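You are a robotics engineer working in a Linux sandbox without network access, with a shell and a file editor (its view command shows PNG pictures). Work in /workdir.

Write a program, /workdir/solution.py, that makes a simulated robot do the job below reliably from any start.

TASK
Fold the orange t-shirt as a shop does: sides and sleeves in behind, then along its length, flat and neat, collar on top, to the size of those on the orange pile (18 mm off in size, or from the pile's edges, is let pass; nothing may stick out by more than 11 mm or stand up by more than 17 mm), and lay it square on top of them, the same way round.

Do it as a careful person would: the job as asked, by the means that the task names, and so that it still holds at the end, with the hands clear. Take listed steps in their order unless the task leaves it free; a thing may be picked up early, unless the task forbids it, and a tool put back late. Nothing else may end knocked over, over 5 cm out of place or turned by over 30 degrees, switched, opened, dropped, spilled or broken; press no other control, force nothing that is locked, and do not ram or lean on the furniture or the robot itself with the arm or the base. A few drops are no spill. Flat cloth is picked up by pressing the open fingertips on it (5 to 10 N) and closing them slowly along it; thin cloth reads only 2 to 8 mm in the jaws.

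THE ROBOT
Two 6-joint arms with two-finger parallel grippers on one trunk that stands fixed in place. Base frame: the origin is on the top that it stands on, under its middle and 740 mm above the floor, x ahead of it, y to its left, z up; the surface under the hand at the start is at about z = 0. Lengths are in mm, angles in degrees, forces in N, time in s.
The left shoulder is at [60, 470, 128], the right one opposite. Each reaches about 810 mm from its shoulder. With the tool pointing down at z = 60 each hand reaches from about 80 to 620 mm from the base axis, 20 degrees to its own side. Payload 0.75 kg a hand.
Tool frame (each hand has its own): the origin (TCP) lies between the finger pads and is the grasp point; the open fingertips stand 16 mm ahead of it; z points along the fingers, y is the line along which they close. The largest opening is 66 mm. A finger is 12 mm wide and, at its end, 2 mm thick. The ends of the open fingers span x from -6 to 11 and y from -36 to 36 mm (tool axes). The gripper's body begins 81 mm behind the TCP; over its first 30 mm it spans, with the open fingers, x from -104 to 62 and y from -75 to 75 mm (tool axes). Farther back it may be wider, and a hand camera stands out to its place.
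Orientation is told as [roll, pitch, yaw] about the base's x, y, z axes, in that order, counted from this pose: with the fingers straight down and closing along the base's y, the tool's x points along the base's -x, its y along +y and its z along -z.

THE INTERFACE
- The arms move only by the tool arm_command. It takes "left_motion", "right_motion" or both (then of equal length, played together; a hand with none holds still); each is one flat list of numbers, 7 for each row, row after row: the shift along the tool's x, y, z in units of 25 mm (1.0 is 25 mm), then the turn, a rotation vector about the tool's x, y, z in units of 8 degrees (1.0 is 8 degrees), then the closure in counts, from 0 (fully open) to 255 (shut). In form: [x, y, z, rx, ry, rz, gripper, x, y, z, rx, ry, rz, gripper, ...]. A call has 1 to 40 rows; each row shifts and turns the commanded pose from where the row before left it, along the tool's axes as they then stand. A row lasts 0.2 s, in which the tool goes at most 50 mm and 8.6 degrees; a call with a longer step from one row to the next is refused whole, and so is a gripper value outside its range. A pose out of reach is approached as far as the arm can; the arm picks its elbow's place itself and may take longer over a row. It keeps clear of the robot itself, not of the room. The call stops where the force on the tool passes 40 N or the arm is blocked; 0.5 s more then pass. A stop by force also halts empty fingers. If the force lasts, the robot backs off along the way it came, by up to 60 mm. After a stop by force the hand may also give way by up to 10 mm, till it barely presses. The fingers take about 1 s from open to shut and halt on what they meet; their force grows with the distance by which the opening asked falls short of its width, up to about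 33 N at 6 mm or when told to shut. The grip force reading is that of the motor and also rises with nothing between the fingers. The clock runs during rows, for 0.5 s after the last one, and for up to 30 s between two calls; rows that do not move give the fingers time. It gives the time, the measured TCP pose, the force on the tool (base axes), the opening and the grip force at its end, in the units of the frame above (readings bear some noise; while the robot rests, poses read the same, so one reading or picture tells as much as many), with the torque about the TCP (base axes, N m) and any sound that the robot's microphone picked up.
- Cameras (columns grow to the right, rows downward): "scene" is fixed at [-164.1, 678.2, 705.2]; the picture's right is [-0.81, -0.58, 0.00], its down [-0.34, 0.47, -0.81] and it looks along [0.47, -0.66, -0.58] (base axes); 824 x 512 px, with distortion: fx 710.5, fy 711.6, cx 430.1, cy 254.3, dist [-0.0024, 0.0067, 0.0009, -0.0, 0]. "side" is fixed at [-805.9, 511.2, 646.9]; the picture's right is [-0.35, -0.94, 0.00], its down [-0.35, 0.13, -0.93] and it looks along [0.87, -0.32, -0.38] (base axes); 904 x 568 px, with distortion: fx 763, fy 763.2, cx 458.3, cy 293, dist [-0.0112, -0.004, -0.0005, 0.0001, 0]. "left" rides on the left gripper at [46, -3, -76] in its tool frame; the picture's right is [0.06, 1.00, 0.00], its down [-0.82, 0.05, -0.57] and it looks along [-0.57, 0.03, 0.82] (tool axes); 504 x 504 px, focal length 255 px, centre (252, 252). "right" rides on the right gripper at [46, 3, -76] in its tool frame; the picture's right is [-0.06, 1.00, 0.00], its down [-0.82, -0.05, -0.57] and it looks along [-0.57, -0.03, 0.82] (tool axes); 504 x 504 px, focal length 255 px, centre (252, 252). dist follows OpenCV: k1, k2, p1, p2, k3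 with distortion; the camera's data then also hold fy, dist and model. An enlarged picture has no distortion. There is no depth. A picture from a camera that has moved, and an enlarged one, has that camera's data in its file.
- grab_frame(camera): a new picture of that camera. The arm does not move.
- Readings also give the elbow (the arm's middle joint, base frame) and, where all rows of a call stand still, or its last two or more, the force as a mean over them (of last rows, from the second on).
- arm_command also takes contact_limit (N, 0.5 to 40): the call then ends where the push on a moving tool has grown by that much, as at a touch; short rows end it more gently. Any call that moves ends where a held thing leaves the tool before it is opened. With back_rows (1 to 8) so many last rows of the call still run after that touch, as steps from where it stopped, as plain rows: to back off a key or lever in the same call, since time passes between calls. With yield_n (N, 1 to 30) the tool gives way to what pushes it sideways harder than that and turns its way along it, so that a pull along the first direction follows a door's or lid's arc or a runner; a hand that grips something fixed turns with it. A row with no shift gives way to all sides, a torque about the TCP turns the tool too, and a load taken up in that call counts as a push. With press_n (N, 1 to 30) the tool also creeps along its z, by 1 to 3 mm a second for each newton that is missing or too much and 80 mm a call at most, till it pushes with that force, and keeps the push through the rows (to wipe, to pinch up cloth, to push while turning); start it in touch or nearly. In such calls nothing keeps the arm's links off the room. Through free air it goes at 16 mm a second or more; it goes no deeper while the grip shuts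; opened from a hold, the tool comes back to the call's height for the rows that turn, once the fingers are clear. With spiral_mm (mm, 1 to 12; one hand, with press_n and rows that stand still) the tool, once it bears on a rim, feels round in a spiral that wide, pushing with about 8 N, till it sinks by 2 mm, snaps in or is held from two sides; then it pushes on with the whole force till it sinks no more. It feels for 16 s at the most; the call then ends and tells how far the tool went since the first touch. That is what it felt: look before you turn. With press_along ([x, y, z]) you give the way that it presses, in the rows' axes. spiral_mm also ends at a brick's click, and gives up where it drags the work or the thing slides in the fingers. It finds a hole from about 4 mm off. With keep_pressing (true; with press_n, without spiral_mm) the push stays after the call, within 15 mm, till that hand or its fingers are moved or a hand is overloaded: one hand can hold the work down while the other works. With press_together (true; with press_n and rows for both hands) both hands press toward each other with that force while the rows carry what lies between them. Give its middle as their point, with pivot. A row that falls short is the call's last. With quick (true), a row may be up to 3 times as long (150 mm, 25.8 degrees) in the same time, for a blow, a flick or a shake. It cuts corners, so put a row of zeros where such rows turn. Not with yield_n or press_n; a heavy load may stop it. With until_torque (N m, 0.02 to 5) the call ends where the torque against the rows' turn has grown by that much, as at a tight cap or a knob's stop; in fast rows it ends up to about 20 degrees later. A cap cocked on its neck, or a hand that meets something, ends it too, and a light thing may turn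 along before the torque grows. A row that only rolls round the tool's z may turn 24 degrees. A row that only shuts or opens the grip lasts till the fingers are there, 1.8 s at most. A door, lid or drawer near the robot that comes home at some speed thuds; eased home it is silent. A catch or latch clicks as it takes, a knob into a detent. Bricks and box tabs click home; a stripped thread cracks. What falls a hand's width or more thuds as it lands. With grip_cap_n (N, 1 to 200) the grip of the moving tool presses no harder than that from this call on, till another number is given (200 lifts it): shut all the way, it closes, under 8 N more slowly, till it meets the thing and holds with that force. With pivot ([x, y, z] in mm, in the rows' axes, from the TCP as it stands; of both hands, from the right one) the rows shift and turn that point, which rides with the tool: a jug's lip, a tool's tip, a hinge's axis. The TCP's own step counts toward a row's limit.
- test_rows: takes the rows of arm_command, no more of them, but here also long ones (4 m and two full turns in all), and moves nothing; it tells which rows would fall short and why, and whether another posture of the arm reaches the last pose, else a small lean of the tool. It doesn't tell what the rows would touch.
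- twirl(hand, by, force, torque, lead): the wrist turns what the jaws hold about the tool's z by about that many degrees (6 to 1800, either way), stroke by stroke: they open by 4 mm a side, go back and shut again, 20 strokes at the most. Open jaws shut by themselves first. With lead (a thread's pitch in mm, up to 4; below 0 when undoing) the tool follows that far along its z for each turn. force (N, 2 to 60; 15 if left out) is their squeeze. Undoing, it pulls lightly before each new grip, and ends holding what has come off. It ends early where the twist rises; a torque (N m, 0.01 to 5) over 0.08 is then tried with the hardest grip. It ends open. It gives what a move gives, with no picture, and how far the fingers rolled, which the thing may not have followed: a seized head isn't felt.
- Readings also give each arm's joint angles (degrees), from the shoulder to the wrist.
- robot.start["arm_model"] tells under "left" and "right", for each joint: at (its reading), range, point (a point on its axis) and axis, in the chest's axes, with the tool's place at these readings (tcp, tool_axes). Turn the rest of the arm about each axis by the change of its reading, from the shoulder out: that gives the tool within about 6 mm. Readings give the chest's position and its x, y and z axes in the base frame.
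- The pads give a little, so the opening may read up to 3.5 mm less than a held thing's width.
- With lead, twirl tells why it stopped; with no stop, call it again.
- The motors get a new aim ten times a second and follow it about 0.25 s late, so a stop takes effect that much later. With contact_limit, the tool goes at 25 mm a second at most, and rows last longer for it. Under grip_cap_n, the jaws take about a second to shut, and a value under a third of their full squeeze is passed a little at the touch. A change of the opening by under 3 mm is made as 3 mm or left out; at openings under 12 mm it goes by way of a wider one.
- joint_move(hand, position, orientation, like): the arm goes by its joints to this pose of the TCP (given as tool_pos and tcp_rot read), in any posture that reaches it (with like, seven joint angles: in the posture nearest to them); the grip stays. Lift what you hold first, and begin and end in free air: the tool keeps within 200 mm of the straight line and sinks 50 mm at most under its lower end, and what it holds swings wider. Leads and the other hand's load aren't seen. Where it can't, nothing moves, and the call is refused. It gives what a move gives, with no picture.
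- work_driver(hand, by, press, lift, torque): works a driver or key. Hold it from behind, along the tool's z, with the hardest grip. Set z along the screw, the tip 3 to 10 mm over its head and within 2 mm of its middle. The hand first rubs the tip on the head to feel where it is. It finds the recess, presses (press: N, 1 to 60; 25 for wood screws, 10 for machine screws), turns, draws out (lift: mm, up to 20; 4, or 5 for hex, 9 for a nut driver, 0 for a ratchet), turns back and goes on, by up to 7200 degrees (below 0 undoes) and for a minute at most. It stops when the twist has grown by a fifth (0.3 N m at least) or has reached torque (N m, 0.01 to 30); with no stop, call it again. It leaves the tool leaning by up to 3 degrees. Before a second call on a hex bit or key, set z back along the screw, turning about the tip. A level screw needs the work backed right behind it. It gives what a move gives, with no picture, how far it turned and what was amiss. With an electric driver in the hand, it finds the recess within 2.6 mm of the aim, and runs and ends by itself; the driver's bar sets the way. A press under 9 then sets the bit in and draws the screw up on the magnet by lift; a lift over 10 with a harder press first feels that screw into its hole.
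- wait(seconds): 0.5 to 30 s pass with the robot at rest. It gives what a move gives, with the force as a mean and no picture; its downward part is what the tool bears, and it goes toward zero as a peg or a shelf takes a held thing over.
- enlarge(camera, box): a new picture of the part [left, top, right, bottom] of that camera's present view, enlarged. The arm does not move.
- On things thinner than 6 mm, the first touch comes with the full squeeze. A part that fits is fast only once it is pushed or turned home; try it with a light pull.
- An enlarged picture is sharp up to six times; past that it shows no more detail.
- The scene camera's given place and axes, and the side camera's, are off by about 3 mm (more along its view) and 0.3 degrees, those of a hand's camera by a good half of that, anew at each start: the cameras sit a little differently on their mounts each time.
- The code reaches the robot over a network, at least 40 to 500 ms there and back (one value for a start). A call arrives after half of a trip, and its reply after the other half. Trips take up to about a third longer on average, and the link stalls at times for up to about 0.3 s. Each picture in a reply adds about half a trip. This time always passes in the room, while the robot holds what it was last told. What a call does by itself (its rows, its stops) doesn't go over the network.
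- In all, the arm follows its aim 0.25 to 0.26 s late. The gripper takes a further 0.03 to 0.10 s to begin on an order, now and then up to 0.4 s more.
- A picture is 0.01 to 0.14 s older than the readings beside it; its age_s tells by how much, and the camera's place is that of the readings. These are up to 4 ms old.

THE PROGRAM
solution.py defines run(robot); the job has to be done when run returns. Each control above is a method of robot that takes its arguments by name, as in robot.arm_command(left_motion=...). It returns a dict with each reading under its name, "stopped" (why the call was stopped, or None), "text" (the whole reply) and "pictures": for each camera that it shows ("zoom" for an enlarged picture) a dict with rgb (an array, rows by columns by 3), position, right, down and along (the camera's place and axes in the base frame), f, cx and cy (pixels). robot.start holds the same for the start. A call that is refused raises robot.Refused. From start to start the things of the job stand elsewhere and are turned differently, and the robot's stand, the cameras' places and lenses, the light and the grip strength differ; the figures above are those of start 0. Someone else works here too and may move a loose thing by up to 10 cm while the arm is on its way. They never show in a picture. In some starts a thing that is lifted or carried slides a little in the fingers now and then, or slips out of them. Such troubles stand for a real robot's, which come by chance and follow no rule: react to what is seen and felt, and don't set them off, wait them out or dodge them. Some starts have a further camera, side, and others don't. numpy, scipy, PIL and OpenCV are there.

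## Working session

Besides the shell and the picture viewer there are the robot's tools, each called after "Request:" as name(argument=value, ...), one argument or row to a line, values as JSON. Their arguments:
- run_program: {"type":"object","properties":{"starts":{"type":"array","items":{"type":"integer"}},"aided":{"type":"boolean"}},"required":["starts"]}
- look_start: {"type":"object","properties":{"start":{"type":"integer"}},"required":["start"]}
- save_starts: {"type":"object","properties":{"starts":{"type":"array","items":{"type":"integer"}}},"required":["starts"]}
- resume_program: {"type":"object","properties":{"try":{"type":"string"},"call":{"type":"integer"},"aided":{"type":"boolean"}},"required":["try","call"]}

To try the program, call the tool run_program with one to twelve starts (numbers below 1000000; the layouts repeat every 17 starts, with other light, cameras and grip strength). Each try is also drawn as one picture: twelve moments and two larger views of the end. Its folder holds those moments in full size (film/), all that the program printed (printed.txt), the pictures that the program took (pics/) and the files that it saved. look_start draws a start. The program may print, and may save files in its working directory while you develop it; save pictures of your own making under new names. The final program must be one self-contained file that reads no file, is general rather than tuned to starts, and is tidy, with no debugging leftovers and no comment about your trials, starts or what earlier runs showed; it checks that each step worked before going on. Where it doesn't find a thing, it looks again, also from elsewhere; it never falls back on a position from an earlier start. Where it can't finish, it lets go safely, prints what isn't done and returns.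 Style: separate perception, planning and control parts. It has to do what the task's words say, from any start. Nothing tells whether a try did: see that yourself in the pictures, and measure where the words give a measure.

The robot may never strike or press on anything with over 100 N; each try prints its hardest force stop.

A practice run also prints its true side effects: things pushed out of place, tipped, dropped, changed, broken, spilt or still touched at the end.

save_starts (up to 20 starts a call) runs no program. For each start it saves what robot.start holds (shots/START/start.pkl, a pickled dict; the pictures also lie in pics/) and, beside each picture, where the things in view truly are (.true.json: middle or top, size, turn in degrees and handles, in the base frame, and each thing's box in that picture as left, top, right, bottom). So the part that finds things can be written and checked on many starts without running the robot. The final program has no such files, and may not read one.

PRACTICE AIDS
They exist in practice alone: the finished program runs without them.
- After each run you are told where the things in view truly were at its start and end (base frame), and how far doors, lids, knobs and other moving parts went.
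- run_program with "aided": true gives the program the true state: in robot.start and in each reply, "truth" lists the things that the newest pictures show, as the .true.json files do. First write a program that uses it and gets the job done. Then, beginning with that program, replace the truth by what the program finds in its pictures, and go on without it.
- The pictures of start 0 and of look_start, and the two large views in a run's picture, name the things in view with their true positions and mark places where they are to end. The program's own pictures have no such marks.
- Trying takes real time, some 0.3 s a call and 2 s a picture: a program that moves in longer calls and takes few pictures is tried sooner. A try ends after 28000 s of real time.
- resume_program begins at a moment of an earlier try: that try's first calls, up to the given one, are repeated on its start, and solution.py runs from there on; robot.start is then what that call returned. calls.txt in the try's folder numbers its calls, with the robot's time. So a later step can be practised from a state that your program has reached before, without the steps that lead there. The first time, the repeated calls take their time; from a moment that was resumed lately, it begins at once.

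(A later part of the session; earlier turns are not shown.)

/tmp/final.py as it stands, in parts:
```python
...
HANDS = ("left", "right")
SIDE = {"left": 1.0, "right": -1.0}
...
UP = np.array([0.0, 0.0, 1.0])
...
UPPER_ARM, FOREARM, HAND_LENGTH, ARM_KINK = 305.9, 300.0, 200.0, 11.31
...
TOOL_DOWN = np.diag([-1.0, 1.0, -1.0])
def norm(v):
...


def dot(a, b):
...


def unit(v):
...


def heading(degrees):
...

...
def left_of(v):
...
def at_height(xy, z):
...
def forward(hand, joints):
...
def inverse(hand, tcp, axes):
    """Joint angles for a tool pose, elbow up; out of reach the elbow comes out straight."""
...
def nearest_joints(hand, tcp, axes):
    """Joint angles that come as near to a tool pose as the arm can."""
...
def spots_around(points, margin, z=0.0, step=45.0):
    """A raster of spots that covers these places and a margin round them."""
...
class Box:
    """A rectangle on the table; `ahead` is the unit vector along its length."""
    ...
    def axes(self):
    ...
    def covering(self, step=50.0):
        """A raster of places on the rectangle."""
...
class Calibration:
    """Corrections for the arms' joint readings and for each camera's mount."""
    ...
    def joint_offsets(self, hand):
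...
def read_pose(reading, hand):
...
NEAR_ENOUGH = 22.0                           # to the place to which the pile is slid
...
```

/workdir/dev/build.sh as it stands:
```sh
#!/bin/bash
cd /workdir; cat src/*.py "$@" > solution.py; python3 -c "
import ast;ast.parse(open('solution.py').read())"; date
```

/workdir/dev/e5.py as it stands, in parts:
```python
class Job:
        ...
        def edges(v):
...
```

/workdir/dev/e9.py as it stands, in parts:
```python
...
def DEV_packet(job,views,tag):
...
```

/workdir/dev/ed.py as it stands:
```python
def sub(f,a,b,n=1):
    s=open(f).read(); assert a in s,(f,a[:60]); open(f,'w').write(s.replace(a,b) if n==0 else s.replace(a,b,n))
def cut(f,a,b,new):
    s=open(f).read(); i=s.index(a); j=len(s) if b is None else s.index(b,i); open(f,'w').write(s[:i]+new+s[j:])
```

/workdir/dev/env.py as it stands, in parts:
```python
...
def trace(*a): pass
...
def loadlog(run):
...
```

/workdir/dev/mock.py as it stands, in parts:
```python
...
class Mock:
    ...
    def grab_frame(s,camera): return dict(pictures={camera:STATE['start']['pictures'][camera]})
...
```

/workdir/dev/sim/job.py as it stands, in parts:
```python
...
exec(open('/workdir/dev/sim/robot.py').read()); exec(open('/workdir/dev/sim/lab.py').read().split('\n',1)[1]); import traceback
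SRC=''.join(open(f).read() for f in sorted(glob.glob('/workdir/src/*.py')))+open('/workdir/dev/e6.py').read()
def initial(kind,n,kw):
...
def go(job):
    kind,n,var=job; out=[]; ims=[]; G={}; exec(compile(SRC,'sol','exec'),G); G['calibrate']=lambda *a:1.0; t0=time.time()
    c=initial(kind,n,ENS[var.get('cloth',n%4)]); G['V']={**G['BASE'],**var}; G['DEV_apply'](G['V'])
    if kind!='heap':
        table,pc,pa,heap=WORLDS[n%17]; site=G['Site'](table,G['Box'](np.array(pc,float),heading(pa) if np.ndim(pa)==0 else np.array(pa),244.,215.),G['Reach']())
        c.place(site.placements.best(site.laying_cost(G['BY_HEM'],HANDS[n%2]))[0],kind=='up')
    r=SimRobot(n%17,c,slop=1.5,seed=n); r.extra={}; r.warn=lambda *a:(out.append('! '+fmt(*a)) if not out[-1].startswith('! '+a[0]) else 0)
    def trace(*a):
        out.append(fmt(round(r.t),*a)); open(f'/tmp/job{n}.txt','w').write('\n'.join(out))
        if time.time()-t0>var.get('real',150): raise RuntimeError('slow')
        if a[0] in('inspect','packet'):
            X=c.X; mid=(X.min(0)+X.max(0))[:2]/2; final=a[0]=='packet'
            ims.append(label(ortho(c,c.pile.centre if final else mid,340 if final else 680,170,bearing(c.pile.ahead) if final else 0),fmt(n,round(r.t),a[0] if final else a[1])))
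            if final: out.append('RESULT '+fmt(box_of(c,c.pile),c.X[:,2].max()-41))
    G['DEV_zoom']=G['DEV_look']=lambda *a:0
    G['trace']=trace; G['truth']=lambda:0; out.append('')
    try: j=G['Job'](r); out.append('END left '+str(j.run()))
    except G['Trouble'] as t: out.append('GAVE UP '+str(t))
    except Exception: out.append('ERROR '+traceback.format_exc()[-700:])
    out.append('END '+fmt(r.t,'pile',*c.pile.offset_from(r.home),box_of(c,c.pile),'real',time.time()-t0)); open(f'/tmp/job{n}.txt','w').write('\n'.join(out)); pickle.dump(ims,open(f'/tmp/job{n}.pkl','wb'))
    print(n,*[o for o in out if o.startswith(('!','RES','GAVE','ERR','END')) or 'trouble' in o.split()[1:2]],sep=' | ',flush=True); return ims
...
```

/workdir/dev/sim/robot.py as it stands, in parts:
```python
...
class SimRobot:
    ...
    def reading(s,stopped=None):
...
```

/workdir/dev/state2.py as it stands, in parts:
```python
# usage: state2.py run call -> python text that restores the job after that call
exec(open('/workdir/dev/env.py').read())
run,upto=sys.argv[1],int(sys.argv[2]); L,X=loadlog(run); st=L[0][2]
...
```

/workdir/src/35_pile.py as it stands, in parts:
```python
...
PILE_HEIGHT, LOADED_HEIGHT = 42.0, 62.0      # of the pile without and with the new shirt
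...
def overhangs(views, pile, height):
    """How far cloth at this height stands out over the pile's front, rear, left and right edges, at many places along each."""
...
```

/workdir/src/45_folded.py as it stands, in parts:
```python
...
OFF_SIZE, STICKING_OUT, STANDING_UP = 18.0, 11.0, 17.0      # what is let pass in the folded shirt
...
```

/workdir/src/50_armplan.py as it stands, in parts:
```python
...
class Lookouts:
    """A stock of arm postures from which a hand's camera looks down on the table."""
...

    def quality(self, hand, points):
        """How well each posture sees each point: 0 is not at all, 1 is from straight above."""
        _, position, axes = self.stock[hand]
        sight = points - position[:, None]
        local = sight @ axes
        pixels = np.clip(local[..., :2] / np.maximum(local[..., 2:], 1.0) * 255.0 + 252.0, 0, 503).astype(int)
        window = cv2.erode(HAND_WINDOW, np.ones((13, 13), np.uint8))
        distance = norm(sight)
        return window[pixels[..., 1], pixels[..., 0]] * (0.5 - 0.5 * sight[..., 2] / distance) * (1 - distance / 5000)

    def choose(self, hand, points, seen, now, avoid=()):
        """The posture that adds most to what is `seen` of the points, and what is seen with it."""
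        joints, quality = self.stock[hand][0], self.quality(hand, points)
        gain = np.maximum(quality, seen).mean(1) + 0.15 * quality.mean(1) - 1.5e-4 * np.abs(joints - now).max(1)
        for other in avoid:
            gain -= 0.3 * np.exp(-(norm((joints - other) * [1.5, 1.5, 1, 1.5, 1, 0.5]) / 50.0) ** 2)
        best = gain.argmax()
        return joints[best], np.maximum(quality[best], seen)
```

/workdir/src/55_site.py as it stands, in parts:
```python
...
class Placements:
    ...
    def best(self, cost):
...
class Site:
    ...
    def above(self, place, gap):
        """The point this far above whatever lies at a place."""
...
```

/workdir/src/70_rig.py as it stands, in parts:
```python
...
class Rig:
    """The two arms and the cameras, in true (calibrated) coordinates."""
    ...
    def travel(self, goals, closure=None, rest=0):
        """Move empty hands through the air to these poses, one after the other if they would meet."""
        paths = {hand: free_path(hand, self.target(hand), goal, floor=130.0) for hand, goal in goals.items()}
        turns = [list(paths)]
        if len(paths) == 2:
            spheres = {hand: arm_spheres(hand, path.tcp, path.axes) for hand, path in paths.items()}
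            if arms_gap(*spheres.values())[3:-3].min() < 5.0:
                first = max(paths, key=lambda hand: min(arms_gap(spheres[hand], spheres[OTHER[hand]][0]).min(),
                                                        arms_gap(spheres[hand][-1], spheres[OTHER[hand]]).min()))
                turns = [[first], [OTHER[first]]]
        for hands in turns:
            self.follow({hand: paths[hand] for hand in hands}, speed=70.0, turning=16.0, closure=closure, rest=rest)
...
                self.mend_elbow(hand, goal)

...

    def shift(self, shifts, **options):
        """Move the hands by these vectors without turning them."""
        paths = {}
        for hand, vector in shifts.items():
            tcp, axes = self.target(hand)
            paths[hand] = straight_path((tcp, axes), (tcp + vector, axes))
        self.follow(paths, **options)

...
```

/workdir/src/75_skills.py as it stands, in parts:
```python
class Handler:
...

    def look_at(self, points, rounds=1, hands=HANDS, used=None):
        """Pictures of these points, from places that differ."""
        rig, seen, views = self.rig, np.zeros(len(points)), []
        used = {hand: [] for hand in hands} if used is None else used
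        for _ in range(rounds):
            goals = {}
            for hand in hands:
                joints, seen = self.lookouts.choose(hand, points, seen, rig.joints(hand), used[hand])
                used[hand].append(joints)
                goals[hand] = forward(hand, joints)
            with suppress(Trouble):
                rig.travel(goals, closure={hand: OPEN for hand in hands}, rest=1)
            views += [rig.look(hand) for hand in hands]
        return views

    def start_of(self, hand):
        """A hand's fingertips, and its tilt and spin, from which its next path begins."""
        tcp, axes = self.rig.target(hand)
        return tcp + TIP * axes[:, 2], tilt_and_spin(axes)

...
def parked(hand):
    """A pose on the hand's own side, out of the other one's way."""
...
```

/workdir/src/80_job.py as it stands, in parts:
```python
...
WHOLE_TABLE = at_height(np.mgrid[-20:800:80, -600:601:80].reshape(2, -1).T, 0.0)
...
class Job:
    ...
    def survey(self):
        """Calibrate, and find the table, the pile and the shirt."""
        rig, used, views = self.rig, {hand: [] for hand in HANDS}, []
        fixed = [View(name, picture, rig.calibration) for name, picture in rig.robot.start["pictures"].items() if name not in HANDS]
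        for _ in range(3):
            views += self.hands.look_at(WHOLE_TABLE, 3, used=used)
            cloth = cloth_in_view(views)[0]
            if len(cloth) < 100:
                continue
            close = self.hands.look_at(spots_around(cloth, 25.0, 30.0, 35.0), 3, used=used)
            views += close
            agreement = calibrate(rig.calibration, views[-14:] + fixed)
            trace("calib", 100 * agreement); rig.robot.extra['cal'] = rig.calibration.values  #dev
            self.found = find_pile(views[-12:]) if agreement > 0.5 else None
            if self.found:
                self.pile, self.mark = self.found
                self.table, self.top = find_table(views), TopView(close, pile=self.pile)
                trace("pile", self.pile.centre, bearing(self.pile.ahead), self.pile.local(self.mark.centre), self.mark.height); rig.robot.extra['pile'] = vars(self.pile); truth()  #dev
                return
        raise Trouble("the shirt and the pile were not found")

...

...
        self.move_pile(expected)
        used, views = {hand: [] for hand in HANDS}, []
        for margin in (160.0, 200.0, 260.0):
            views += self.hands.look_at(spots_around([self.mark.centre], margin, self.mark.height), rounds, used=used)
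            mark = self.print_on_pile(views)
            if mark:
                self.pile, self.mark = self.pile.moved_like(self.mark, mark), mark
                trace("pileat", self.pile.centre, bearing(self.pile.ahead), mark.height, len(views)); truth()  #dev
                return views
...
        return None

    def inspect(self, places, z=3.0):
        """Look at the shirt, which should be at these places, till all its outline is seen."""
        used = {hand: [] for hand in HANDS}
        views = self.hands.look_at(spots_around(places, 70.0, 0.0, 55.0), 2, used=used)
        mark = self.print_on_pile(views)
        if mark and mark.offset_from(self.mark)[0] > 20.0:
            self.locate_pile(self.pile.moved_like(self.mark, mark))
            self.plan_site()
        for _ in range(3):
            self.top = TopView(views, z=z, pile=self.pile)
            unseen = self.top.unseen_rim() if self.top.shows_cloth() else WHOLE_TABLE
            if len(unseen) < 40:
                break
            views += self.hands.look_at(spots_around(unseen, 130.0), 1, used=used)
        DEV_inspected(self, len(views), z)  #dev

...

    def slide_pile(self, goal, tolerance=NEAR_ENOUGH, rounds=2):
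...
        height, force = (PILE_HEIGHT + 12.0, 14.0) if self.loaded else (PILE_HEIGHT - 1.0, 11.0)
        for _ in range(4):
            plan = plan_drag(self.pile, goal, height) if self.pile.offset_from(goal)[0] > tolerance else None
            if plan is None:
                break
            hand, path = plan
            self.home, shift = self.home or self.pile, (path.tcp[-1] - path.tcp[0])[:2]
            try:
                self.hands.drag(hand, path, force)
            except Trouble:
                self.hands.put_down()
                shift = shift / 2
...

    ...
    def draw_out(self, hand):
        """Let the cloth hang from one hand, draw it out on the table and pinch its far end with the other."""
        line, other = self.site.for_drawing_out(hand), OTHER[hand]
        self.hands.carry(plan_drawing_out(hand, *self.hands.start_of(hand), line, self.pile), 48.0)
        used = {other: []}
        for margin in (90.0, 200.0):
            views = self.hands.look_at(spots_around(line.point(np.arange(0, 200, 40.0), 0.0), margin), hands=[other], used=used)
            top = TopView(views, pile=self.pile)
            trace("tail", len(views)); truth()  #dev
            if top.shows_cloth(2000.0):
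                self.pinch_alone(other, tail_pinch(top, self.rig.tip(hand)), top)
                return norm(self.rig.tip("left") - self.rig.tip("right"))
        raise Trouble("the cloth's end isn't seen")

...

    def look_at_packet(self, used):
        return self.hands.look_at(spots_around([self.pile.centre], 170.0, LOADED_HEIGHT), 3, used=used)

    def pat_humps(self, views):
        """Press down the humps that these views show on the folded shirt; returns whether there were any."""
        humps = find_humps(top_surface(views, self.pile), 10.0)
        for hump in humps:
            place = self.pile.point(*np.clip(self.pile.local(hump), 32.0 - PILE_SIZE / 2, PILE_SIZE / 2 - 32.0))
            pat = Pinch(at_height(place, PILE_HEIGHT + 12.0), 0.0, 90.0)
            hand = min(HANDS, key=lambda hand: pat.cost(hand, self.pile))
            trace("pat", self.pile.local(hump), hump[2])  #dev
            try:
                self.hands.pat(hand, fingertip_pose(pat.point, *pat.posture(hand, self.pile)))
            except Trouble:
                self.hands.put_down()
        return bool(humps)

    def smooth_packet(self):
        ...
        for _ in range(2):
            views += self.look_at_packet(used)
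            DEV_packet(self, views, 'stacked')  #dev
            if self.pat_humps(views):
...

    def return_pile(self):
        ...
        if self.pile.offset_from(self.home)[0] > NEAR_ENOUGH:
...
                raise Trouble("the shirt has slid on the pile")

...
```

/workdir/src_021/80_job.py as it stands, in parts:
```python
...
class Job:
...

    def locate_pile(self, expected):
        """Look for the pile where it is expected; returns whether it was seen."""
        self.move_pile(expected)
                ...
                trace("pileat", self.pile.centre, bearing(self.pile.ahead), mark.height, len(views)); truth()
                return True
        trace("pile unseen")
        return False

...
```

View /tmp/a.png

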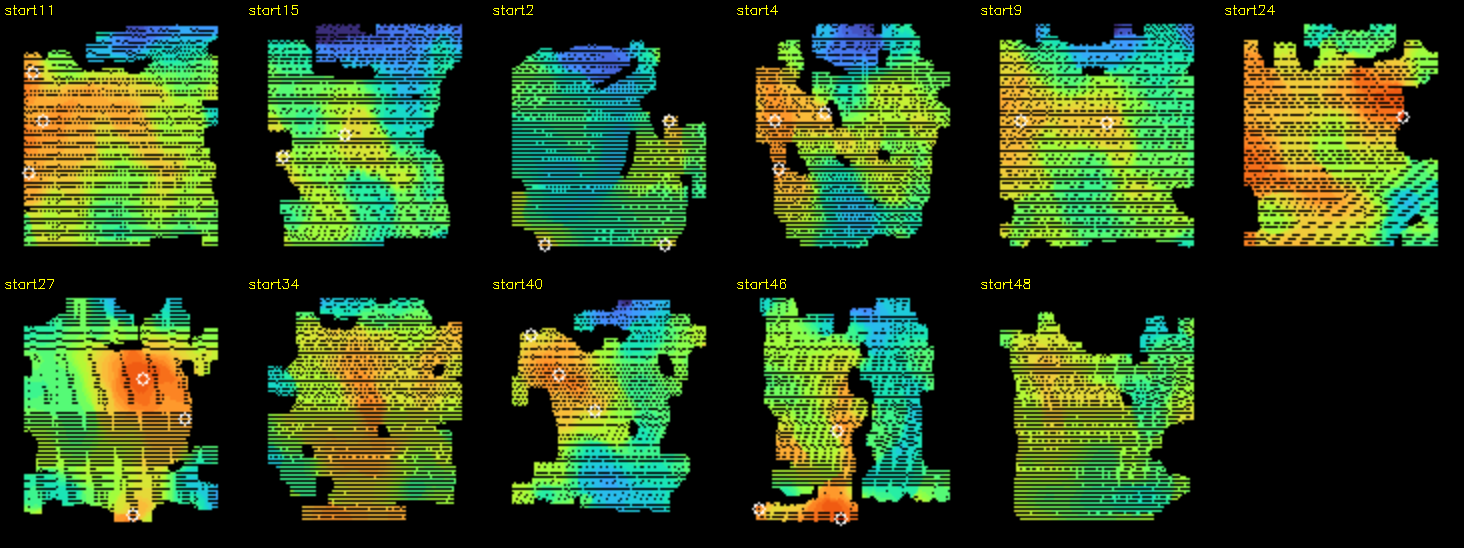

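```bash
cd /workdir; export OMP_NUM_THREADS=1; cat > /tmp/edit4.py <<'E'
exec(open('dev/ed.py').read())
f='src/50_armplan.py'
sub(f,'''    def quality(self, hand, points):
        """How well each posture sees each point: 0 is not at all, 1 is from straight above."""
''','''    def quality(self, hand, points, facing):
        """How well each posture sees each point: 0 is not at all, 1 is from the direction in which it faces."""
''')
sub(f,"(0.5 - 0.5 * sight[..., 2] / distance)","(0.5 - 0.5 * dot(sight, facing) / distance)")
sub(f,"def choose(self, hand, points, seen, now, avoid=()):","def choose(self, hand, points, facing, seen, now, avoid):")
sub(f,"self.quality(hand, points)\n","self.quality(hand, points, facing)\n")
f='src/75_skills.py'
sub(f,"def look_at(self, points, rounds=1, hands=HANDS, used=None):","def look_at(self, points, used, rounds=1, facing=UP):")
sub(f,'''        """Pictures of these points, from places that differ."""
        rig, seen, views = self.rig, np.zeros(len(points)), []
        used = {hand: [] for hand in hands} if used is None else used
''','''        """Pictures of these points by the hands in `used`, from postures that differ from those listed there."""
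        rig, hands, seen, views = self.rig, list(used), np.zeros(len(points)), []
''')
sub(f,"self.lookouts.choose(hand, points, seen,","self.lookouts.choose(hand, points, facing, seen,")
sub(f,'''    def start_of(self, hand):''','''    def look_round(self, pile, used):
        """Pictures of the pile's top and, from outside, of its edges."""
        places = replace(pile, length=pile.length + 50.0, width=pile.width + 50.0).covering(60.0)
        local = pile.local(places)
        outward = np.sign(local) * (np.abs(local) > PILE_SIZE / 2) @ pile.axes()
        return self.look_at(at_height(places, PILE_HEIGHT), used, 3, unit(at_height(outward, 0.6)))

    def start_of(self, hand):''')
f='src/80_job.py'
sub(f,"look_at(WHOLE_TABLE, 3, used=used)","look_at(WHOLE_TABLE, used, 3)")
sub(f,"35.0), 3, used=used)","35.0), used, 3)")
sub(f,"self.mark.height), rounds, used=used)","self.mark.height), used, 2)")
sub(f,"55.0), 2, used=used)","55.0), used, 2)")
sub(f,"130.0), 1, used=used)","130.0), used)")
sub(f,"margin), hands=[other], used=used)","margin), used)")
cut(f,"    def look_at_packet(","    def pat_humps(","")
sub(f,"self.look_at_packet(used)","self.hands.look_round(self.pile, used)",0)
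sub(f,'''    def locate_pile(self, expected, rounds=2):
        """Look for the pile where it is expected; returns the views that show it, or None if none do."""''','''    def locate_pile(self, expected):
        """Look for the pile where it is expected; returns whether it was seen."""''')
sub(f,'''                return views
        trace("pile unseen")  #dev
        return None''','''                return True
        trace("pile unseen")  #dev
        return False''')
sub(f,'''tolerance=NEAR_ENOUGH, rounds=2):
        """Slide the pile till it is seen near a place; returns the last views of it, or None if it isn't seen."""
        views = None
''','''tolerance=NEAR_ENOUGH):
        """Slide the pile till it is near a place; returns whether it was seen where it ended."""
        seen = False
''')
sub(f,'''            views = self.locate_pile(replace(self.pile, centre=self.pile.centre + shift), rounds)
        return views or self.locate_pile(self.pile, rounds)''','''            seen = self.locate_pile(replace(self.pile, centre=self.pile.centre + shift))
        return seen or self.locate_pile(self.pile)''')
sub(f,'''            views = self.slide_pile(self.home, rounds=3)
            DEV_packet(self, views, 'back')  #dev
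            if views is None or np.percentile(overhangs(views, self.pile, PILE_HEIGHT + 6.0), 60, axis=1).max() > OFF_SIZE + 6.0:
''','''            seen = self.slide_pile(self.home)
            views = self.hands.look_round(self.pile, {hand: [] for hand in HANDS})
            DEV_packet(self, views, 'back')  #dev
            if not seen or np.median(overhangs(views, self.pile, PILE_HEIGHT + 6.0), 1).max() > OFF_SIZE + 4.0:
''')
E
python3 /tmp/edit4.py; cat > /tmp/p2.py <<'E'
exec(open('/workdir/dev/env.py').read())
L,X=loadlog('021_start34'); c=Calibration(L[0][2]); lo=Lookouts(c); print({h:len(s[0]) for h,s in lo.stock.items()})
for pc,a in [((400,200),153),((470,190),114),((300,250),171),((420,-220),23),((180,-210),-4),((500,390),156),((115,-216),-23)]:
    pile=Box(np.array(pc,float),heading(a),244.,215.); out=[]
    for mode in(0,1):
        if mode:
            places = replace(pile, length=pile.length + 50.0, width=pile.width + 50.0).covering(60.0); local=pile.local(places); o=np.sign(local) * (np.abs(local) > PILE_SIZE / 2) @ pile.axes(); P=at_height(places,42.); F=unit(at_height(o,0.6))
        else: P=spots_around([pile.centre],170.,62.); F=UP
        seen=np.zeros(len(P)); used={h:[] for h in HANDS}; now={h:inverse(h,*parked(h)) for h in HANDS}; best=np.full(4,-99.); D=[]
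        for r in range(3):
            for h in HANDS:
                j,seen=lo.choose(h,P,F,seen,now[h],used[h]); used[h].append(j); now[h]=j; k=norm(lo.stock[h][0]-j).argmin(); pos=lo.stock[h][1][k]; D.append(norm(pos-at_height(pile.centre,60.)))
                for s,w in enumerate([pile.ahead,-pile.ahead,left_of(pile.ahead),-left_of(pile.ahead)]):
                    E=at_height(pile.centre+w*(122,122,107,107)[s]+np.linspace(-90,90,5)[:,None]*left_of(w),55.)
                    if (lo.quality(h,E,UP)[k]>0).mean()>0.7: best[s]=max(best[s],np.degrees(np.arctan2((pos-E[2])[:2]@w,pos[2]-55)))
        out.append(f"{best.round()} d{np.round(D).astype(int)}")
    print(pc,*out)
E
python3 /tmp/p2.py
```

```text
{'left': 6998, 'right': 6999}
(400, 200) [-2. 10. 39.  9.] d[442 597 415 550 420 569] [20. 33. 59. 20.] d[487 470 409 662 509 528]
(470, 190) [ 20.  29.  28. -10.] d[476 652 433 707 605 599] [32. 36. 41. 16.] d[481 591 510 528 409 678]
(300, 250) [-2. -4. 50. 11.] d[481 677 554 653 329 578] [22.  4. 48. 31.] d[553 570 562 521 362 680]
(420, -220) [ 5. 18. 51. 12.] d[631 402 557 465 567 440] [21. 14. 48.  4.] d[666 461 650 348 596 551]
(180, -210) [29. -6. 31. 11.] d[621 380 678 584 661 464] [ 47. -11.  53.  15.] d[612 478 619 369 668 437]
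(500, 390) [  1.  -6.  49. -20.] d[531 817 386 813 515 747] [ 35.  22.  54. -10.] d[538 667 495 742 405 841]
(115, -216) [19. -2. 44. 12.] d[619 385 809 554 663 408] [42.  0. 49. 12.] d[619 356 809 408 549 453]
```

```bash
cd /workdir; cat dev/sim/robot.py
```

```text
exec(open('/workdir/dev/sim/cloth.py').read())
WORLDS=pickle.load(open('/workdir/dev/worlds.pkl','rb'))
class SimRobot:
    class Refused(Exception): pass
    def __init__(s,layout,cloth,offsets=None,start=None,slop=0.,seed=0):
        s.start=dict(start or pickle.load(open(f'/workdir/shots/{layout}/start.pkl','rb'))); s.c=cloth; s.table,pc,pa,s.heap=WORLDS[layout]
        s.c.pile=Box(np.array(pc,float),heading(pa) if np.ndim(pa)==0 else np.array(pa,float),244.,215.); s.home=copy.deepcopy(s.c.pile)
        s.c.fixed=[s.c.solid((0,0,0),np.eye(3),(46,46,90),44.,0.4),s.c.solid((-60,0,370),turn(1,-11.),(18,18,400),15.,0.4)]+[s.c.solid((40,k*470,0),np.eye(3),(110,100,45),40.,0.4) for k in(1,-1)]
        s.P={h:read_pose(s.start,h) for h in HANDS}; s.cal=Calibration(s.start); s.t=0; s.gap={h:66. for h in HANDS}; s.off=offsets or {h:np.zeros(6) for h in HANDS}
        s.force={h:0. for h in HANDS}; s.up={h:0. for h in HANDS}; s.awake=0; s.notes=[]; s.rng=np.random.default_rng(seed); s.slop={h:s.rng.normal(0,slop,3)*[1,1,0] for h in HANDS}; s.under={}
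        s.start['pictures']={k:s.picture(k) for k in s.start['pictures']}; s.start['truth']=s.truth(); s.pile_way=[]
    def warn(s,*a):
        t=' '.join(str(np.round(x).tolist()) if isinstance(x,(np.ndarray,float)) else str(x) for x in a)
        if not s.notes or s.notes[-1][0]!=a[0]: print('   !',round(s.t),t)
        s.notes.append(a)
    def truth(s):
        X=s.c.X; at=lambda p:X[norm(s.c.P-p).argmin()].round().tolist()
        return [dict(name='orange t-shirt',own_corners=[at(p) for p in((-242,168),(-242,-168),(116,265),(116,-265))],neck=at((227,0)),lies_open=0,top_z=round(X[:,2].max())),
                dict(name='folded orange t-shirt',centre=np.r_[s.c.pile.centre,31].round().tolist(),yaw=round(float(bearing(s.c.pile.ahead))-90))]
    def reading(s,stopped=None):
        o=dict(stopped=stopped,text='',time_s=round(s.t,1),pictures={},truth=s.truth())
        for h,(p,A) in s.P.items():
            o[h+'_tool_pos']=(p+s.up[h]*UP).round(1).tolist(); o[h+'_tcp_rot']=Rotation.from_matrix(A@TOOL_DOWN).as_euler('xyz',degrees=True).tolist(); o[h+'_wrist_force']=[0,0,s.force[h]]
            o[h+'_finger_gap']=max(s.gap[h],2.6*s.c.grips[h]['n'] if h in s.c.grips else 0)
        return o
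    def wait(s,seconds): s.t+=seconds; return s.reading()
    def arm_command(s,**k):
        lim=3 if k.get('quick') else 1; paths={}; want={}; c=s.c
        for h in HANDS:
            if h+'_motion' not in k: continue
            R=np.array(k[h+'_motion']).reshape(-1,7); assert len(R)<=40; L=[s.P[h]]
            for r in R:
                if norm(r[:3])*25>50*lim or norm(r[3:6])*8>8.6*lim: raise s.Refused(f'step {r}')
                p,A=L[-1]; L.append((p+A@r[:3]*25,A@from_rotvec(r[3:6]*8)))
            s.P[h]=L[-1]; P=straight_path(*L); q=inverse(h,P.tcp,P.axes)
            if joint_slack(q).min()<-4: s.warn('slack',h,q[joint_slack(q).argmin()])
            P=Path(*forward(h,q+s.off[h])); rows=len(R)
            if clearance(P.tcp,P.axes).min()<-3: s.warn('clearance',h,P.tcp[clearance(P.tcp,P.axes).argmin()],clearance(P.tcp,P.axes).min())
            ix=np.r_[np.linspace(0,rows,20*rows+1),[rows]*40]; P=P.at(ndimage.uniform_filter1d(np.r_[[0]*25,ix],21,mode='nearest')[14:-11])
            tip=P.tcp+TIP*P.axes[...,2]+s.slop[h]; tip=ndimage.uniform_filter1d(tip,15,axis=0,mode='nearest'); paths[h]=Path(tip,P.axes)
            want[h]=66*(1-R[np.minimum(ix.astype(int),rows-1),6]/255)
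        sp={h:arm_spheres(h,paths[h].tcp[::10]-TIP*paths[h].axes[::10,:,2],paths[h].axes[::10]) if h in paths else arm_spheres(h,*s.P[h]) for h in HANDS}
        if arms_gap(*sp.values()).min()<-8: s.warn('arms touch',arms_gap(*sp.values()).min())
        for i in range(len(ix)):
            targets=[]
            for h,P in paths.items():
                tip,A=P.tcp[i].copy(),P.axes[i]; old=s.gap[h]; s.gap[h]+=np.clip(want[h][i]-old,-0.7,0.7); floor=-99
                if tip[2]<75:
                    floor=2.+abs(A[2,1])*s.gap[h]/2; inpile=depth_inside(c.pile.corners(),tip)
                    if tip[2]>30 and inpile>0 or s.up[h]>0 and inpile>0 and tip[2]+s.up[h]>30: floor+=41
                    elif tip[2]<39: s.push(tip,A,s.gap[h])
                s.up[h]=max(floor-tip[2],0); s.force[h]=s.up[h]*2.5; tip[2]+=s.up[h]
                if floor>40 and s.gap[h]>60 and i>0 and (s.force[h]>3 or k.get('press_n')):
                    s.move_pile(replace(c.pile,centre=c.pile.centre+0.93*(P.tcp[i]-P.tcp[i-1])[:2]))
                if s.force[h]>40: s.warn('force',h,tip,s.force[h])
                if h in c.grips:
                    c.pose[h]=tip,A; g=c.grips[h]; g['gap']=min(g['gap'],s.gap[h])
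                    if s.gap[h]>g['gap']+5: del c.grips[h]; s.awake=100
                elif s.gap[h]<old and tip[2]<floor+5 and old>12: c.grab(h,tip,A,old); s.under.pop(h,0)
                elif s.force[h]>3 or (k.get('press_n') and h in s.under):
                    if h not in s.under:
                        idx=np.nonzero(np.min([norm(c.X[:,:2]-(tip+w*A[:,1]*s.gap[h]/2)[:2]) for w in(1,-1)],0)<8)[0]; loc=(c.X[idx]-tip)*[1,1,0]
                        s.under[h]=[idx,loc@A,c.X[idx,2],0]
                    u=s.under[h]; u[3]=min(u[3]+0.08,1); Q=tip+u[1]@A.T; z=u[2]-(floor>30)*41; Q[:,2]=u[2]-u[3]*np.maximum(z-2-0.25*z,0)*(z<45); targets.append((u[0],Q))
                else: s.under.pop(h,0)
            targets+=[c.held(h) for h in c.grips]
            if targets: s.awake=max(s.awake,30)
            if s.awake>0:
                c.frame(targets); s.awake-=1
                if s.awake==0 and np.percentile(norm(c.v),98)>6 and i<len(ix)-1: s.awake=10
        s.t+=rows*0.2+0.8; return s.reading()
    def push(s,tip,A,gap):
        c=s.c
        for _ in range(3):
            for w in(1,-1):
                p=(tip+w*A[:,1]*(gap/2+1))[:2]; loc=c.pile.local(p); d=np.array([125.,110.5])-abs(loc); a=d.argmin()
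                if d[a]>0:
                    n=-np.sign(loc[a])*c.pile.axes()[a]; r=p-c.pile.centre; m=left_of(r)@n/86.**2; lam=min(d[a],1.5)/(1+m*m*86**2); old=c.pile
                    s.move_pile(Box(old.centre+lam*n,heading(bearing(old.ahead)+np.degrees(lam*m)),244.,215.))
    def move_pile(s,new):
        c=s.c; old=c.pile; c.pile=new; on=(c.x[:,2]>39)&(depth_inside(old.corners(25),c.X)>0)&(c.w>0); c.x[on,:2]=c.pile.point(*old.local(c.X[on]).T)
        if (depth_inside(new.corners(8),c.X[~on])>0).any(): s.awake=20
        if norm(new.local([0,0]).clip([-122,-107],[122,107])-new.local([0,0]))<44: s.warn('pile at post')
    def picture(s,cam):
        p=dict(s.start['pictures'][cam]); p.pop('dist',0)
        if cam in HANDS:
            tcp,A=s.P[cam]; pos,A=s.cal.camera_on_tool(cam,tcp+s.up[cam]*UP,A); p.update(position=pos,right=A[:,0],down=A[:,1],along=A[:,2])
        pos,A=told_pose(p); H,W=p['rgb'].shape[:2]; f=np.array([p['f'],p.get('fy',p['f'])]); mid=np.array([p['cx'],p['cy']])-0.5
        def project(P): L=(P-pos)@A; return np.column_stack([L[:,:2]/np.maximum(L[:,2:],1)*f+mid,np.where(L[:,2]>8,1/np.maximum(L[:,2],1),-1)])
        ray=at_height((np.stack(np.meshgrid(np.arange(0,W,4)+1.5,np.arange(0,H,4)+1.5),-1)-mid)/f,1.)@A.T; hit=pos-ray*pos[2]/np.minimum(ray[...,2:],-1e-3)
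        g=np.where((depth_inside(s.table,hit)>0)[...,None],(150,146,140),(120,95,85)); g[(norm(hit[...,:2])<48)|(norm(abs(hit[...,:2])-[60,470])<100)]=35
        p['rgb']=render(s.c,project,(W,H),mark=False,ground=cv2.resize(g.astype('u1'),(W,H)))
        if cam in HANDS: p['rgb'][HAND_WINDOW==0]=30
        return p
    def grab_frame(s,camera): s.t+=0.5; return dict(pictures={camera:s.picture(camera)},truth=s.truth(),text='taken',stopped=None)
```

```bash
cd /workdir; export OMP_NUM_THREADS=1; python3 - <<'E'
exec(open('dev/ed.py').read())
sub('dev/sim/robot.py',"o[h+'_wrist_force']=[0,0,s.force[h]]","o[h+'_wrist_force']=[0,0,s.force[h]]; o[h+'_joint angles']=[0,0,0,50,0,0,0]")
f='dev/sim/job.py'
sub(f,"dev/e6.py","dev/e9.py"); sub(f,"; G['V']={**G['BASE'],**var}; G['DEV_apply'](G['V'])","; G['TIME_LIMIT']=var.get('time',1200.)")
sub(f,"site=G['Site'](table,G['Box'](np.array(pc,float),heading(pa) if np.ndim(pa)==0 else np.array(pa),244.,215.),G['Reach']())","B=G['Box'](np.array(pc,float),heading(pa) if np.ndim(pa)==0 else np.array(pa),244.,215.); site=G['Site'](table,B,B,G['Reach']())")
sub(f,"    G['DEV_zoom']=G['DEV_look']=lambda *a:0\n","")
E
VAR="dict(real=330)" timeout 420 python3 dev/sim/job.py up 5 0; pkill -f sim/job.py; cut -c1-200 /tmp/job5.txt; cut -c1-200 /tmp/job0.txt
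```

```text
0 | RESULT [-118,114,-107,115] 46 | END left [] | END 204 pile 8 0 [-121,114,-106,113] real 81

23 calib 100
23 pile [274,268] -168 [-6,-2] 40
23 park [415,465]
23 drag plan 0 [141,197]
33 dragged [0,0,0] 9
44 pileat [407,450] -168 40 4
44 flat [-5,-1] 0 0
44 seen collar hem 335 up flat
44 first options [(27, 1, 'l', False), (42, 1, 'l', True), (125, -1, 'l', False), (45, -1, 'l', True), (84, -1, 'r', False), (21, -1, 'r', True)]
44 tuck plan 23
44 first True right -1 [[66,-13,0],[465,159,0]] [290,-16] -157
55 pinched right [1,3,-2] 3 [-40,-11] 14 left [2,-2,-2] 3 [0,0] 2
60 placed right [62,-14,14] [0,0,0] [-45,15] -3 left [469,161,14] [0,0,0] [7,-7] -3
70 inspect first 4 [407,450] -168
70 half 95 -1 -229 222
70 regular 475 197 7 [5,-8]
70 tuck plan 48
70 second left [[139,-181,0],[535,-17,0]] [297,-16] -157
82 pinched left [1,-3,-2] 3 [-33,-25] 12 right [2,2,-2] 3 [21,9] 14
86 placed left [135,-182,14] [0,0,0] [-40,-30] -3 right [538,-16,14] [0,0,0] [15,17] -3
97 inspect strip 4 [407,450] -168
97 strip [201,184] [-1,-9]
97 regular 475 192 5 [4,-3]
97 lay plan 40 28 -12
97 fetch [270,255]
97 drag plan 0 [-137,-195]
107 dragged [0,0,0] 11
116 pileat [283,268] -168 40 4
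116 lay plan 40 30 -12
116 stack [[319,-79,0],[271,31,0]] [298,-23] -156 [283,268] -168
124 pinched right [2,3,-2] 5 [-8,17] 13 left [2,-3,-2] 5 [6,-14] 12
132 placed right [384,226,64] [0,0,0] [20,53] -3 left [358,347,64] [0,0,0] [0,-23] -3
148 looked stacked 6 [283,268] -168
148 pat [60,56] 68
170 looked patted 6 [283,268] -168
170 packet 6 the shirt doesn't lie face up on the pile [-4,-1] 0 43
RESULT [-23,75,-16,80] 42
182 looked stacked 12 [283,268] -168
182 pat [12,-53] 57
193 pat [-18,10] 52
214 looked patted 6 [283,268] -168
214 packet 6 the shirt doesn't lie face up on the pile [-4,-1] 0 43
RESULT [-23,75,-16,80] 42
214 failed the shirt doesn't lie face up on the pile
219 park [415,510]
219 drag plan 0 [132,242]
231 dragged [0,0,0] -3
240 pileat [410,491] -168 43 4
240 seen
250 pinched left [3,0,5] 0 [0,4] 12
250 trouble the left hand holds no cloth

23 calib 100
23 pile [116,-215] -23 [-7,-2] 40
23 park [116,-215]
23 flat [-2,-2] 0 0
23 seen collar hem 330 up flat
23 first options [(31, 1, 'l', False), (55, 1, 'l', True), (14, 1, 'r', False), (33, 1, 'r', True), (34, -1, 'l', False), (49, -1, 'l', True), (23, -1, 'r', False), (27, -1, 'r', True)]
23 lay plan 80 35 -37
23 first False right 1 [[531,3,0],[130,176,0]] [386,96] -60
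33 pinched right [2,2,-2] 3 [41,-6] 13 left [1,-3,-2] 3 [-17,7] 9
42 placed right [562,-43,14] [0,0,0] [13,15] -3 left [344,344,14] [0,0,0] [-8,-8] -3
52 inspect first 4 [116,-215] -23
52 half 92 -1 -234 218
52 regular 480 197 3 [4,10]
52 tuck plan 3
52 second right [[404,-128,0],[188,240,0]] [380,94] -60
63 pinched right [2,2,-2] 3 [2,-3] 15 left [2,-3,-2] 3 [0,0] 8
67 placed right [407,-131,14] [0,0,0] [0,8] -3 left [186,244,14] [0,0,0] [0,0] -3
78 inspect strip 4 [116,-215] -23
78 strip [192,196] [-10,3]
78 regular 483 194 5 [1,6]
86 pileat [115,-216] -23 40 4
86 lay plan 40 28 37
86 fetch [165,-165]
86 drag plan 1 [50,51]
97 dragged [0,0,0] 9
106 pileat [163,-165] -23 40 4
106 lay plan 40 28 37
106 stack [[434,116,0],[328,55,0]] [379,88] -60 [163,-165] -23
118 pinched left [3,-2,-2] 5 [-13,-7] 4 right [2,3,-2] 5 [13,7] 16
126 placed left [107,-70,64] [0,0,0] [-37,-30] -3 right [58,-187,64] [0,0,0] [-27,15] -3
140 looked stacked 6 [163,-165] -23
140 pat [-98,-2] 75
151 pat [74,80] 70
173 looked patted 6 [163,-165] -23
173 over [-9,0,4,0] [-9,-1,2,-1] [-1,0,5,2]
173 surface 8166 [50,58,64,69,70]
173 packet 6 None [-9,8] -1 59
RESULT [-118,114,-107,115] 46
173 drag plan 1 [-48,-50]
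183 dragged [0,0,0] -3
191 pileat [120,-207] -23 60 4
201 looked back 6 [120,-207] -23
END left []
END 204 pile 8 0 [-121,114,-106,113] real 81
```

```bash
cd /workdir; head -3 runs/021_start42/trace.txt | cut -c1-400; cat > /tmp/t.py <<'E'
def DEV_main(rec):
    rec.start['pictures']={**rec.start.get('pictures',{}),**{h:rec.grab_frame(camera=h)['pictures'][h] for h in HANDS}}
    rig=Rig(rec); print([rig.reading[h+'_joint angles'] for h in HANDS])
    for k in range(2):
        try: rig.travel({h:(parked(h)[0]+[k*40,0,0],parked(h)[1]) for h in HANDS})
        except Trouble as t: print(t)
        print(rig.reading['time_s'],[(rig.reading[h+'_joint angles'],rig.reading[h+'_tool_pos'],rig.reading[h+'_tcp_rot']) for h in HANDS])
    print(open('trace.txt').read()[-1500:])
E
dev/build.sh dev/e9.py /tmp/t.py
```

```text
# None
1 arm_command rows=9 t=6.4 real=5 {'quick': True} l:[209.1, 136.3, 563.2] F[1.3, -1.4, 0.9] g65.9 r:[275.7, -262.3, 504.9] F[-1.6, 0.0, -5.5] g65.9
2 grab_frame {'camera': 'left'} real=3
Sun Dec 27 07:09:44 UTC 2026
```

Request:
resume_program(
  try="021_start42",
  call=1,
  aided=true,
)

```text
start 42: the program ran to its end; ended at 15 s after 7 calls; force stops 0; side effects: none; picture: runs/024_start42/film.png
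truly, at the start (base frame, mm): orange t-shirt middle [288.0, -97.0, 30.0], its own corners (two of the hem, then the upper outer ends) [[369.0, -98.0, 2.0], [292.0, -67.0, 4.0], [279.0, -11.0, 1.0], [364.0, -170.0, 1.0]], the middle of its top edge [186.0, -97.0, 9.0], 18% lying open; folded orange t-shirt middle [224.0, 268.0, 31.0], turned 103.0 degrees; folded orange t-shirt middle [211.0, 266.0, 10.0], turned 100.0 degrees
truly, at the end (base frame, mm): orange t-shirt middle [288.0, -97.0, 30.0], its own corners (two of the hem, then the upper outer ends) [[369.0, -98.0, 2.0], [292.0, -67.0, 4.0], [279.0, -11.0, 1.0], [364.0, -170.0, 1.0]], the middle of its top edge [186.0, -97.0, 9.0], 18% lying open; folded orange t-shirt middle [224.0, 268.0, 31.0], turned 103.0 degrees
[[69.3, 14.3, 0.0, 1.7, -6.7, 114.5, 142.4], [14.1, -3.5, 0.0, 49.9, 56.8, 117.0, 130.4]]
the arms were stopped on their way
10.7 [([7.9, 44.9, 0.0, 1.3, 11.7, 127.0, 17.8], [542.8, 370.0, 310.2], [-10.3, -4.4, 2.7]), ([4.5, -16.3, 0.0, 100.9, 0.6, 95.3, 4.4], [331.2, -446.3, 261.2], [0.6, -0.1, 0.1])]
the robot refused a move
14.5 [([7.9, 44.9, 0.0, 1.4, 11.7, 127.0, 17.8], [542.8, 370.0, 310.0], [-10.3, -4.4, 2.7]), ([4.2, -12.2, 0.0, 97.3, 0.6, 95.2, 4.0], [351.5, -446.5, 259.9], [0.6, 0.3, 0.2])]
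1 grab_frame {'camera': 'left'} real=1
2 grab_frame {'camera': 'right'} real=1
3 arm_command rows=9 t=10.7 real=5 {'quick': True} l:[542.8, 370.0, 310.2] F[-6.4, 1.5, -5.6] g65.9 r:[331.2, -446.3, 261.2] F[-1.7, -0.8, -2.4] g65.9 STOP stopped in row 9 (left hand): the arm was blocked; the commanded pose is now the measured one ['stops so far: 1', 'stopped in row 9 (left hand): the arm was blocked; the commanded pose is now the measured one']
4 arm_command rows=4 t=11.8 real=1 {'quick': True} l:[542.8, 370.0, 310.1] F[-6.3, 0.3, -5.5] g65.9 r:[339.3, -445.9, 260.1] F[-4.9, 0.5, -4.3] g65.9 ['left hand out of reach, approached as far as the arm can: row 1 (row 1: joint 3, 5 at its end (1 is at the shoulder); short by 39.0 mm and 3.0 degrees)', 'stops so far: 1']
5 arm_command rows=3 t=12.8 real=2 {'quick': True} l:[542.8, 370.0, 310.1] F[-6.1, 0.6, -6.0] g65.9 r:[351.0, -446.4, 259.7] F[-6.3, 0.0, -4.4] g65.9 ['left hand out of reach, approached as far as the arm can: row 1 (row 1: joint 3, 5 at its end (1 is at the shoulder); short by 96.0 mm and 6.0 degrees)', 'stops so far: 1']
6 wait rows=0 t=14.5 real=2 {'seconds': 0.5} l:[542.8, 370.0, 310.0] F[-5.4, 1.2, -4.7] g65.9 r:[351.5, -446.5, 259.9] F[-6.8, -0.8, -3.4] g65.9 ['stops so far: 1']

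real 13
```

```bash
cd /workdir; python3 - <<'E'
exec(open('dev/ed.py').read())
f='src/70_rig.py'
cut(f,'''        for hand, goal in goals.items():
            if self.reading''','    def shift(','''        self.mend_elbows(goals)

    def mend_elbows(self, goals):
        """Take an arm whose elbow has gone past straight to its goal by its joints, with the elbow up again."""
        for hand, goal in goals.items():
            if self.reading[hand + "_joint angles"][3] < ARM_KINK + 2.0:
                joints = nearest_joints(hand, *goal) - self.calibration.joint_offsets(hand)
                tcp, axes = forward(hand, joints)
                angles = Rotation.from_matrix(axes @ TOOL_DOWN).as_euler("xyz", degrees=True)
                like = np.insert(joints * [-SIDE[hand], 1, 1, -SIDE[hand], 1, -SIDE[hand]], 2, 0.0)
                with suppress(self.robot.Refused):
                    self.reading = self.robot.joint_move(hand=hand, position=tcp.tolist(), orientation=angles.tolist(), like=like.tolist())
                    self.aim[hand] = read_pose(self.reading, hand) if self.reading["stopped"] else (tcp, axes)

''')
sub(f,'''one after the other if they would meet."""
''','''one after the other if they would meet."""
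        self.mend_elbows(goals)
''')
E
dev/build.sh dev/e9.py /tmp/t.py
```

```text
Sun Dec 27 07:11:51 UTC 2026
```

Request:
resume_program(
  try="021_start42",
  call=1,
  aided=true,
)

```text
start 42: the program ran to its end; ended at 17 s after 6 calls; force stops 0; side effects: none; picture: runs/025_start42/film.png
truly, at the start (base frame, mm): orange t-shirt middle [288.0, -97.0, 30.0], its own corners (two of the hem, then the upper outer ends) [[369.0, -98.0, 2.0], [292.0, -67.0, 4.0], [279.0, -11.0, 1.0], [364.0, -170.0, 1.0]], the middle of its top edge [186.0, -97.0, 9.0], 18% lying open; folded orange t-shirt middle [224.0, 268.0, 31.0], turned 103.0 degrees; folded orange t-shirt middle [211.0, 266.0, 10.0], turned 100.0 degrees
truly, at the end (base frame, mm): orange t-shirt middle [288.0, -97.0, 30.0], its own corners (two of the hem, then the upper outer ends) [[369.0, -98.0, 2.0], [292.0, -67.0, 4.0], [279.0, -11.0, 1.0], [364.0, -170.0, 1.0]], the middle of its top edge [186.0, -97.0, 9.0], 18% lying open; folded orange t-shirt middle [224.0, 268.0, 31.0], turned 103.0 degrees; folded orange t-shirt middle [211.0, 266.0, 10.0], turned 100.0 degrees
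[[69.3, 14.3, 0.0, 1.7, -6.7, 114.5, 142.4], [14.1, -3.5, 0.0, 49.9, 56.8, 117.0, 130.4]]
the arms were stopped on their way
13.4 [([6.0, 40.8, 0.0, 2.5, 0.7, 126.5, 8.1], [539.6, 417.7, 337.5], [-1.9, -10.1, 1.8]), ([4.6, -15.9, 0.0, 100.5, 0.8, 95.4, 4.3], [332.7, -445.2, 261.8], [0.8, -0.1, 0.3])]
17.3 [([3.7, -7.8, 0.0, 94.0, 0.1, 95.2, 3.6], [372.4, 449.6, 253.5], [0.0, 1.4, -0.1]), ([4.1, -9.4, 0.0, 94.6, 0.3, 95.3, 4.1], [366.1, -447.4, 259.3], [0.2, 0.4, -0.1])]
1 grab_frame {'camera': 'left'} real=1
2 grab_frame {'camera': 'right'} real=1
3 joint_move rows=0 t=10.4 real=5 {'hand': 'left', 'position': [330.00000000000006, 450.0, 259.99999999999994], 'orientation': [3.9854033517330135e-16, 0.0, -3.975693351829396e-16], 'like': [4.23639479905884, -16.563277925435045, 0.0, 101.32586138495284, -0.0, 95.2374165404822, 4.23639479905884]} l:[537.0, 418.6, 343.8] F[-3.3, 1.0, 0.4] g65.9 r:[275.2, -262.5, 505.7] F[-1.0, -0.7, -5.8] g65.9
4 arm_command rows=8 t=13.4 real=4 {'quick': True} l:[539.6, 417.7, 337.5] F[0.8, 0.3, -2.3] g65.9 r:[332.7, -445.2, 261.8] F[-2.0, -0.4, -2.1] g65.9 STOP stopped in row 8 (left hand): the arm was blocked; the commanded pose is now the measured one ['stops so far: 1', 'stopped in row 8 (left hand): the arm was blocked; the commanded pose is now the measured one']
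5 joint_move rows=0 t=16.2 real=5 {'hand': 'left', 'position': [370.00000000000006, 450.0, 259.99999999999994], 'orientation': [3.482630053620547e-16, 0.0, -3.9674450164881957e-16], 'like': [3.6913859864512757, -9.098913915849236, 0.0, 94.06420695927541, -0.0, 95.03470695657384, 3.691385986451275]} l:[372.5, 449.5, 253.6] F[8.5, -1.6, 3.8] g65.9 r:[332.8, -445.1, 261.9] F[-2.0, -1.1, -1.3] g65.9 ['stops so far: 1']
6 arm_command rows=1 t=17.3 real=1 {} l:[372.4, 449.6, 253.5] F[8.5, -0.9, 3.4] g65.9 r:[366.1, -447.4, 259.3] F[-5.5, 0.0, -3.4] g65.9 ['stops so far: 1']

real 18
```

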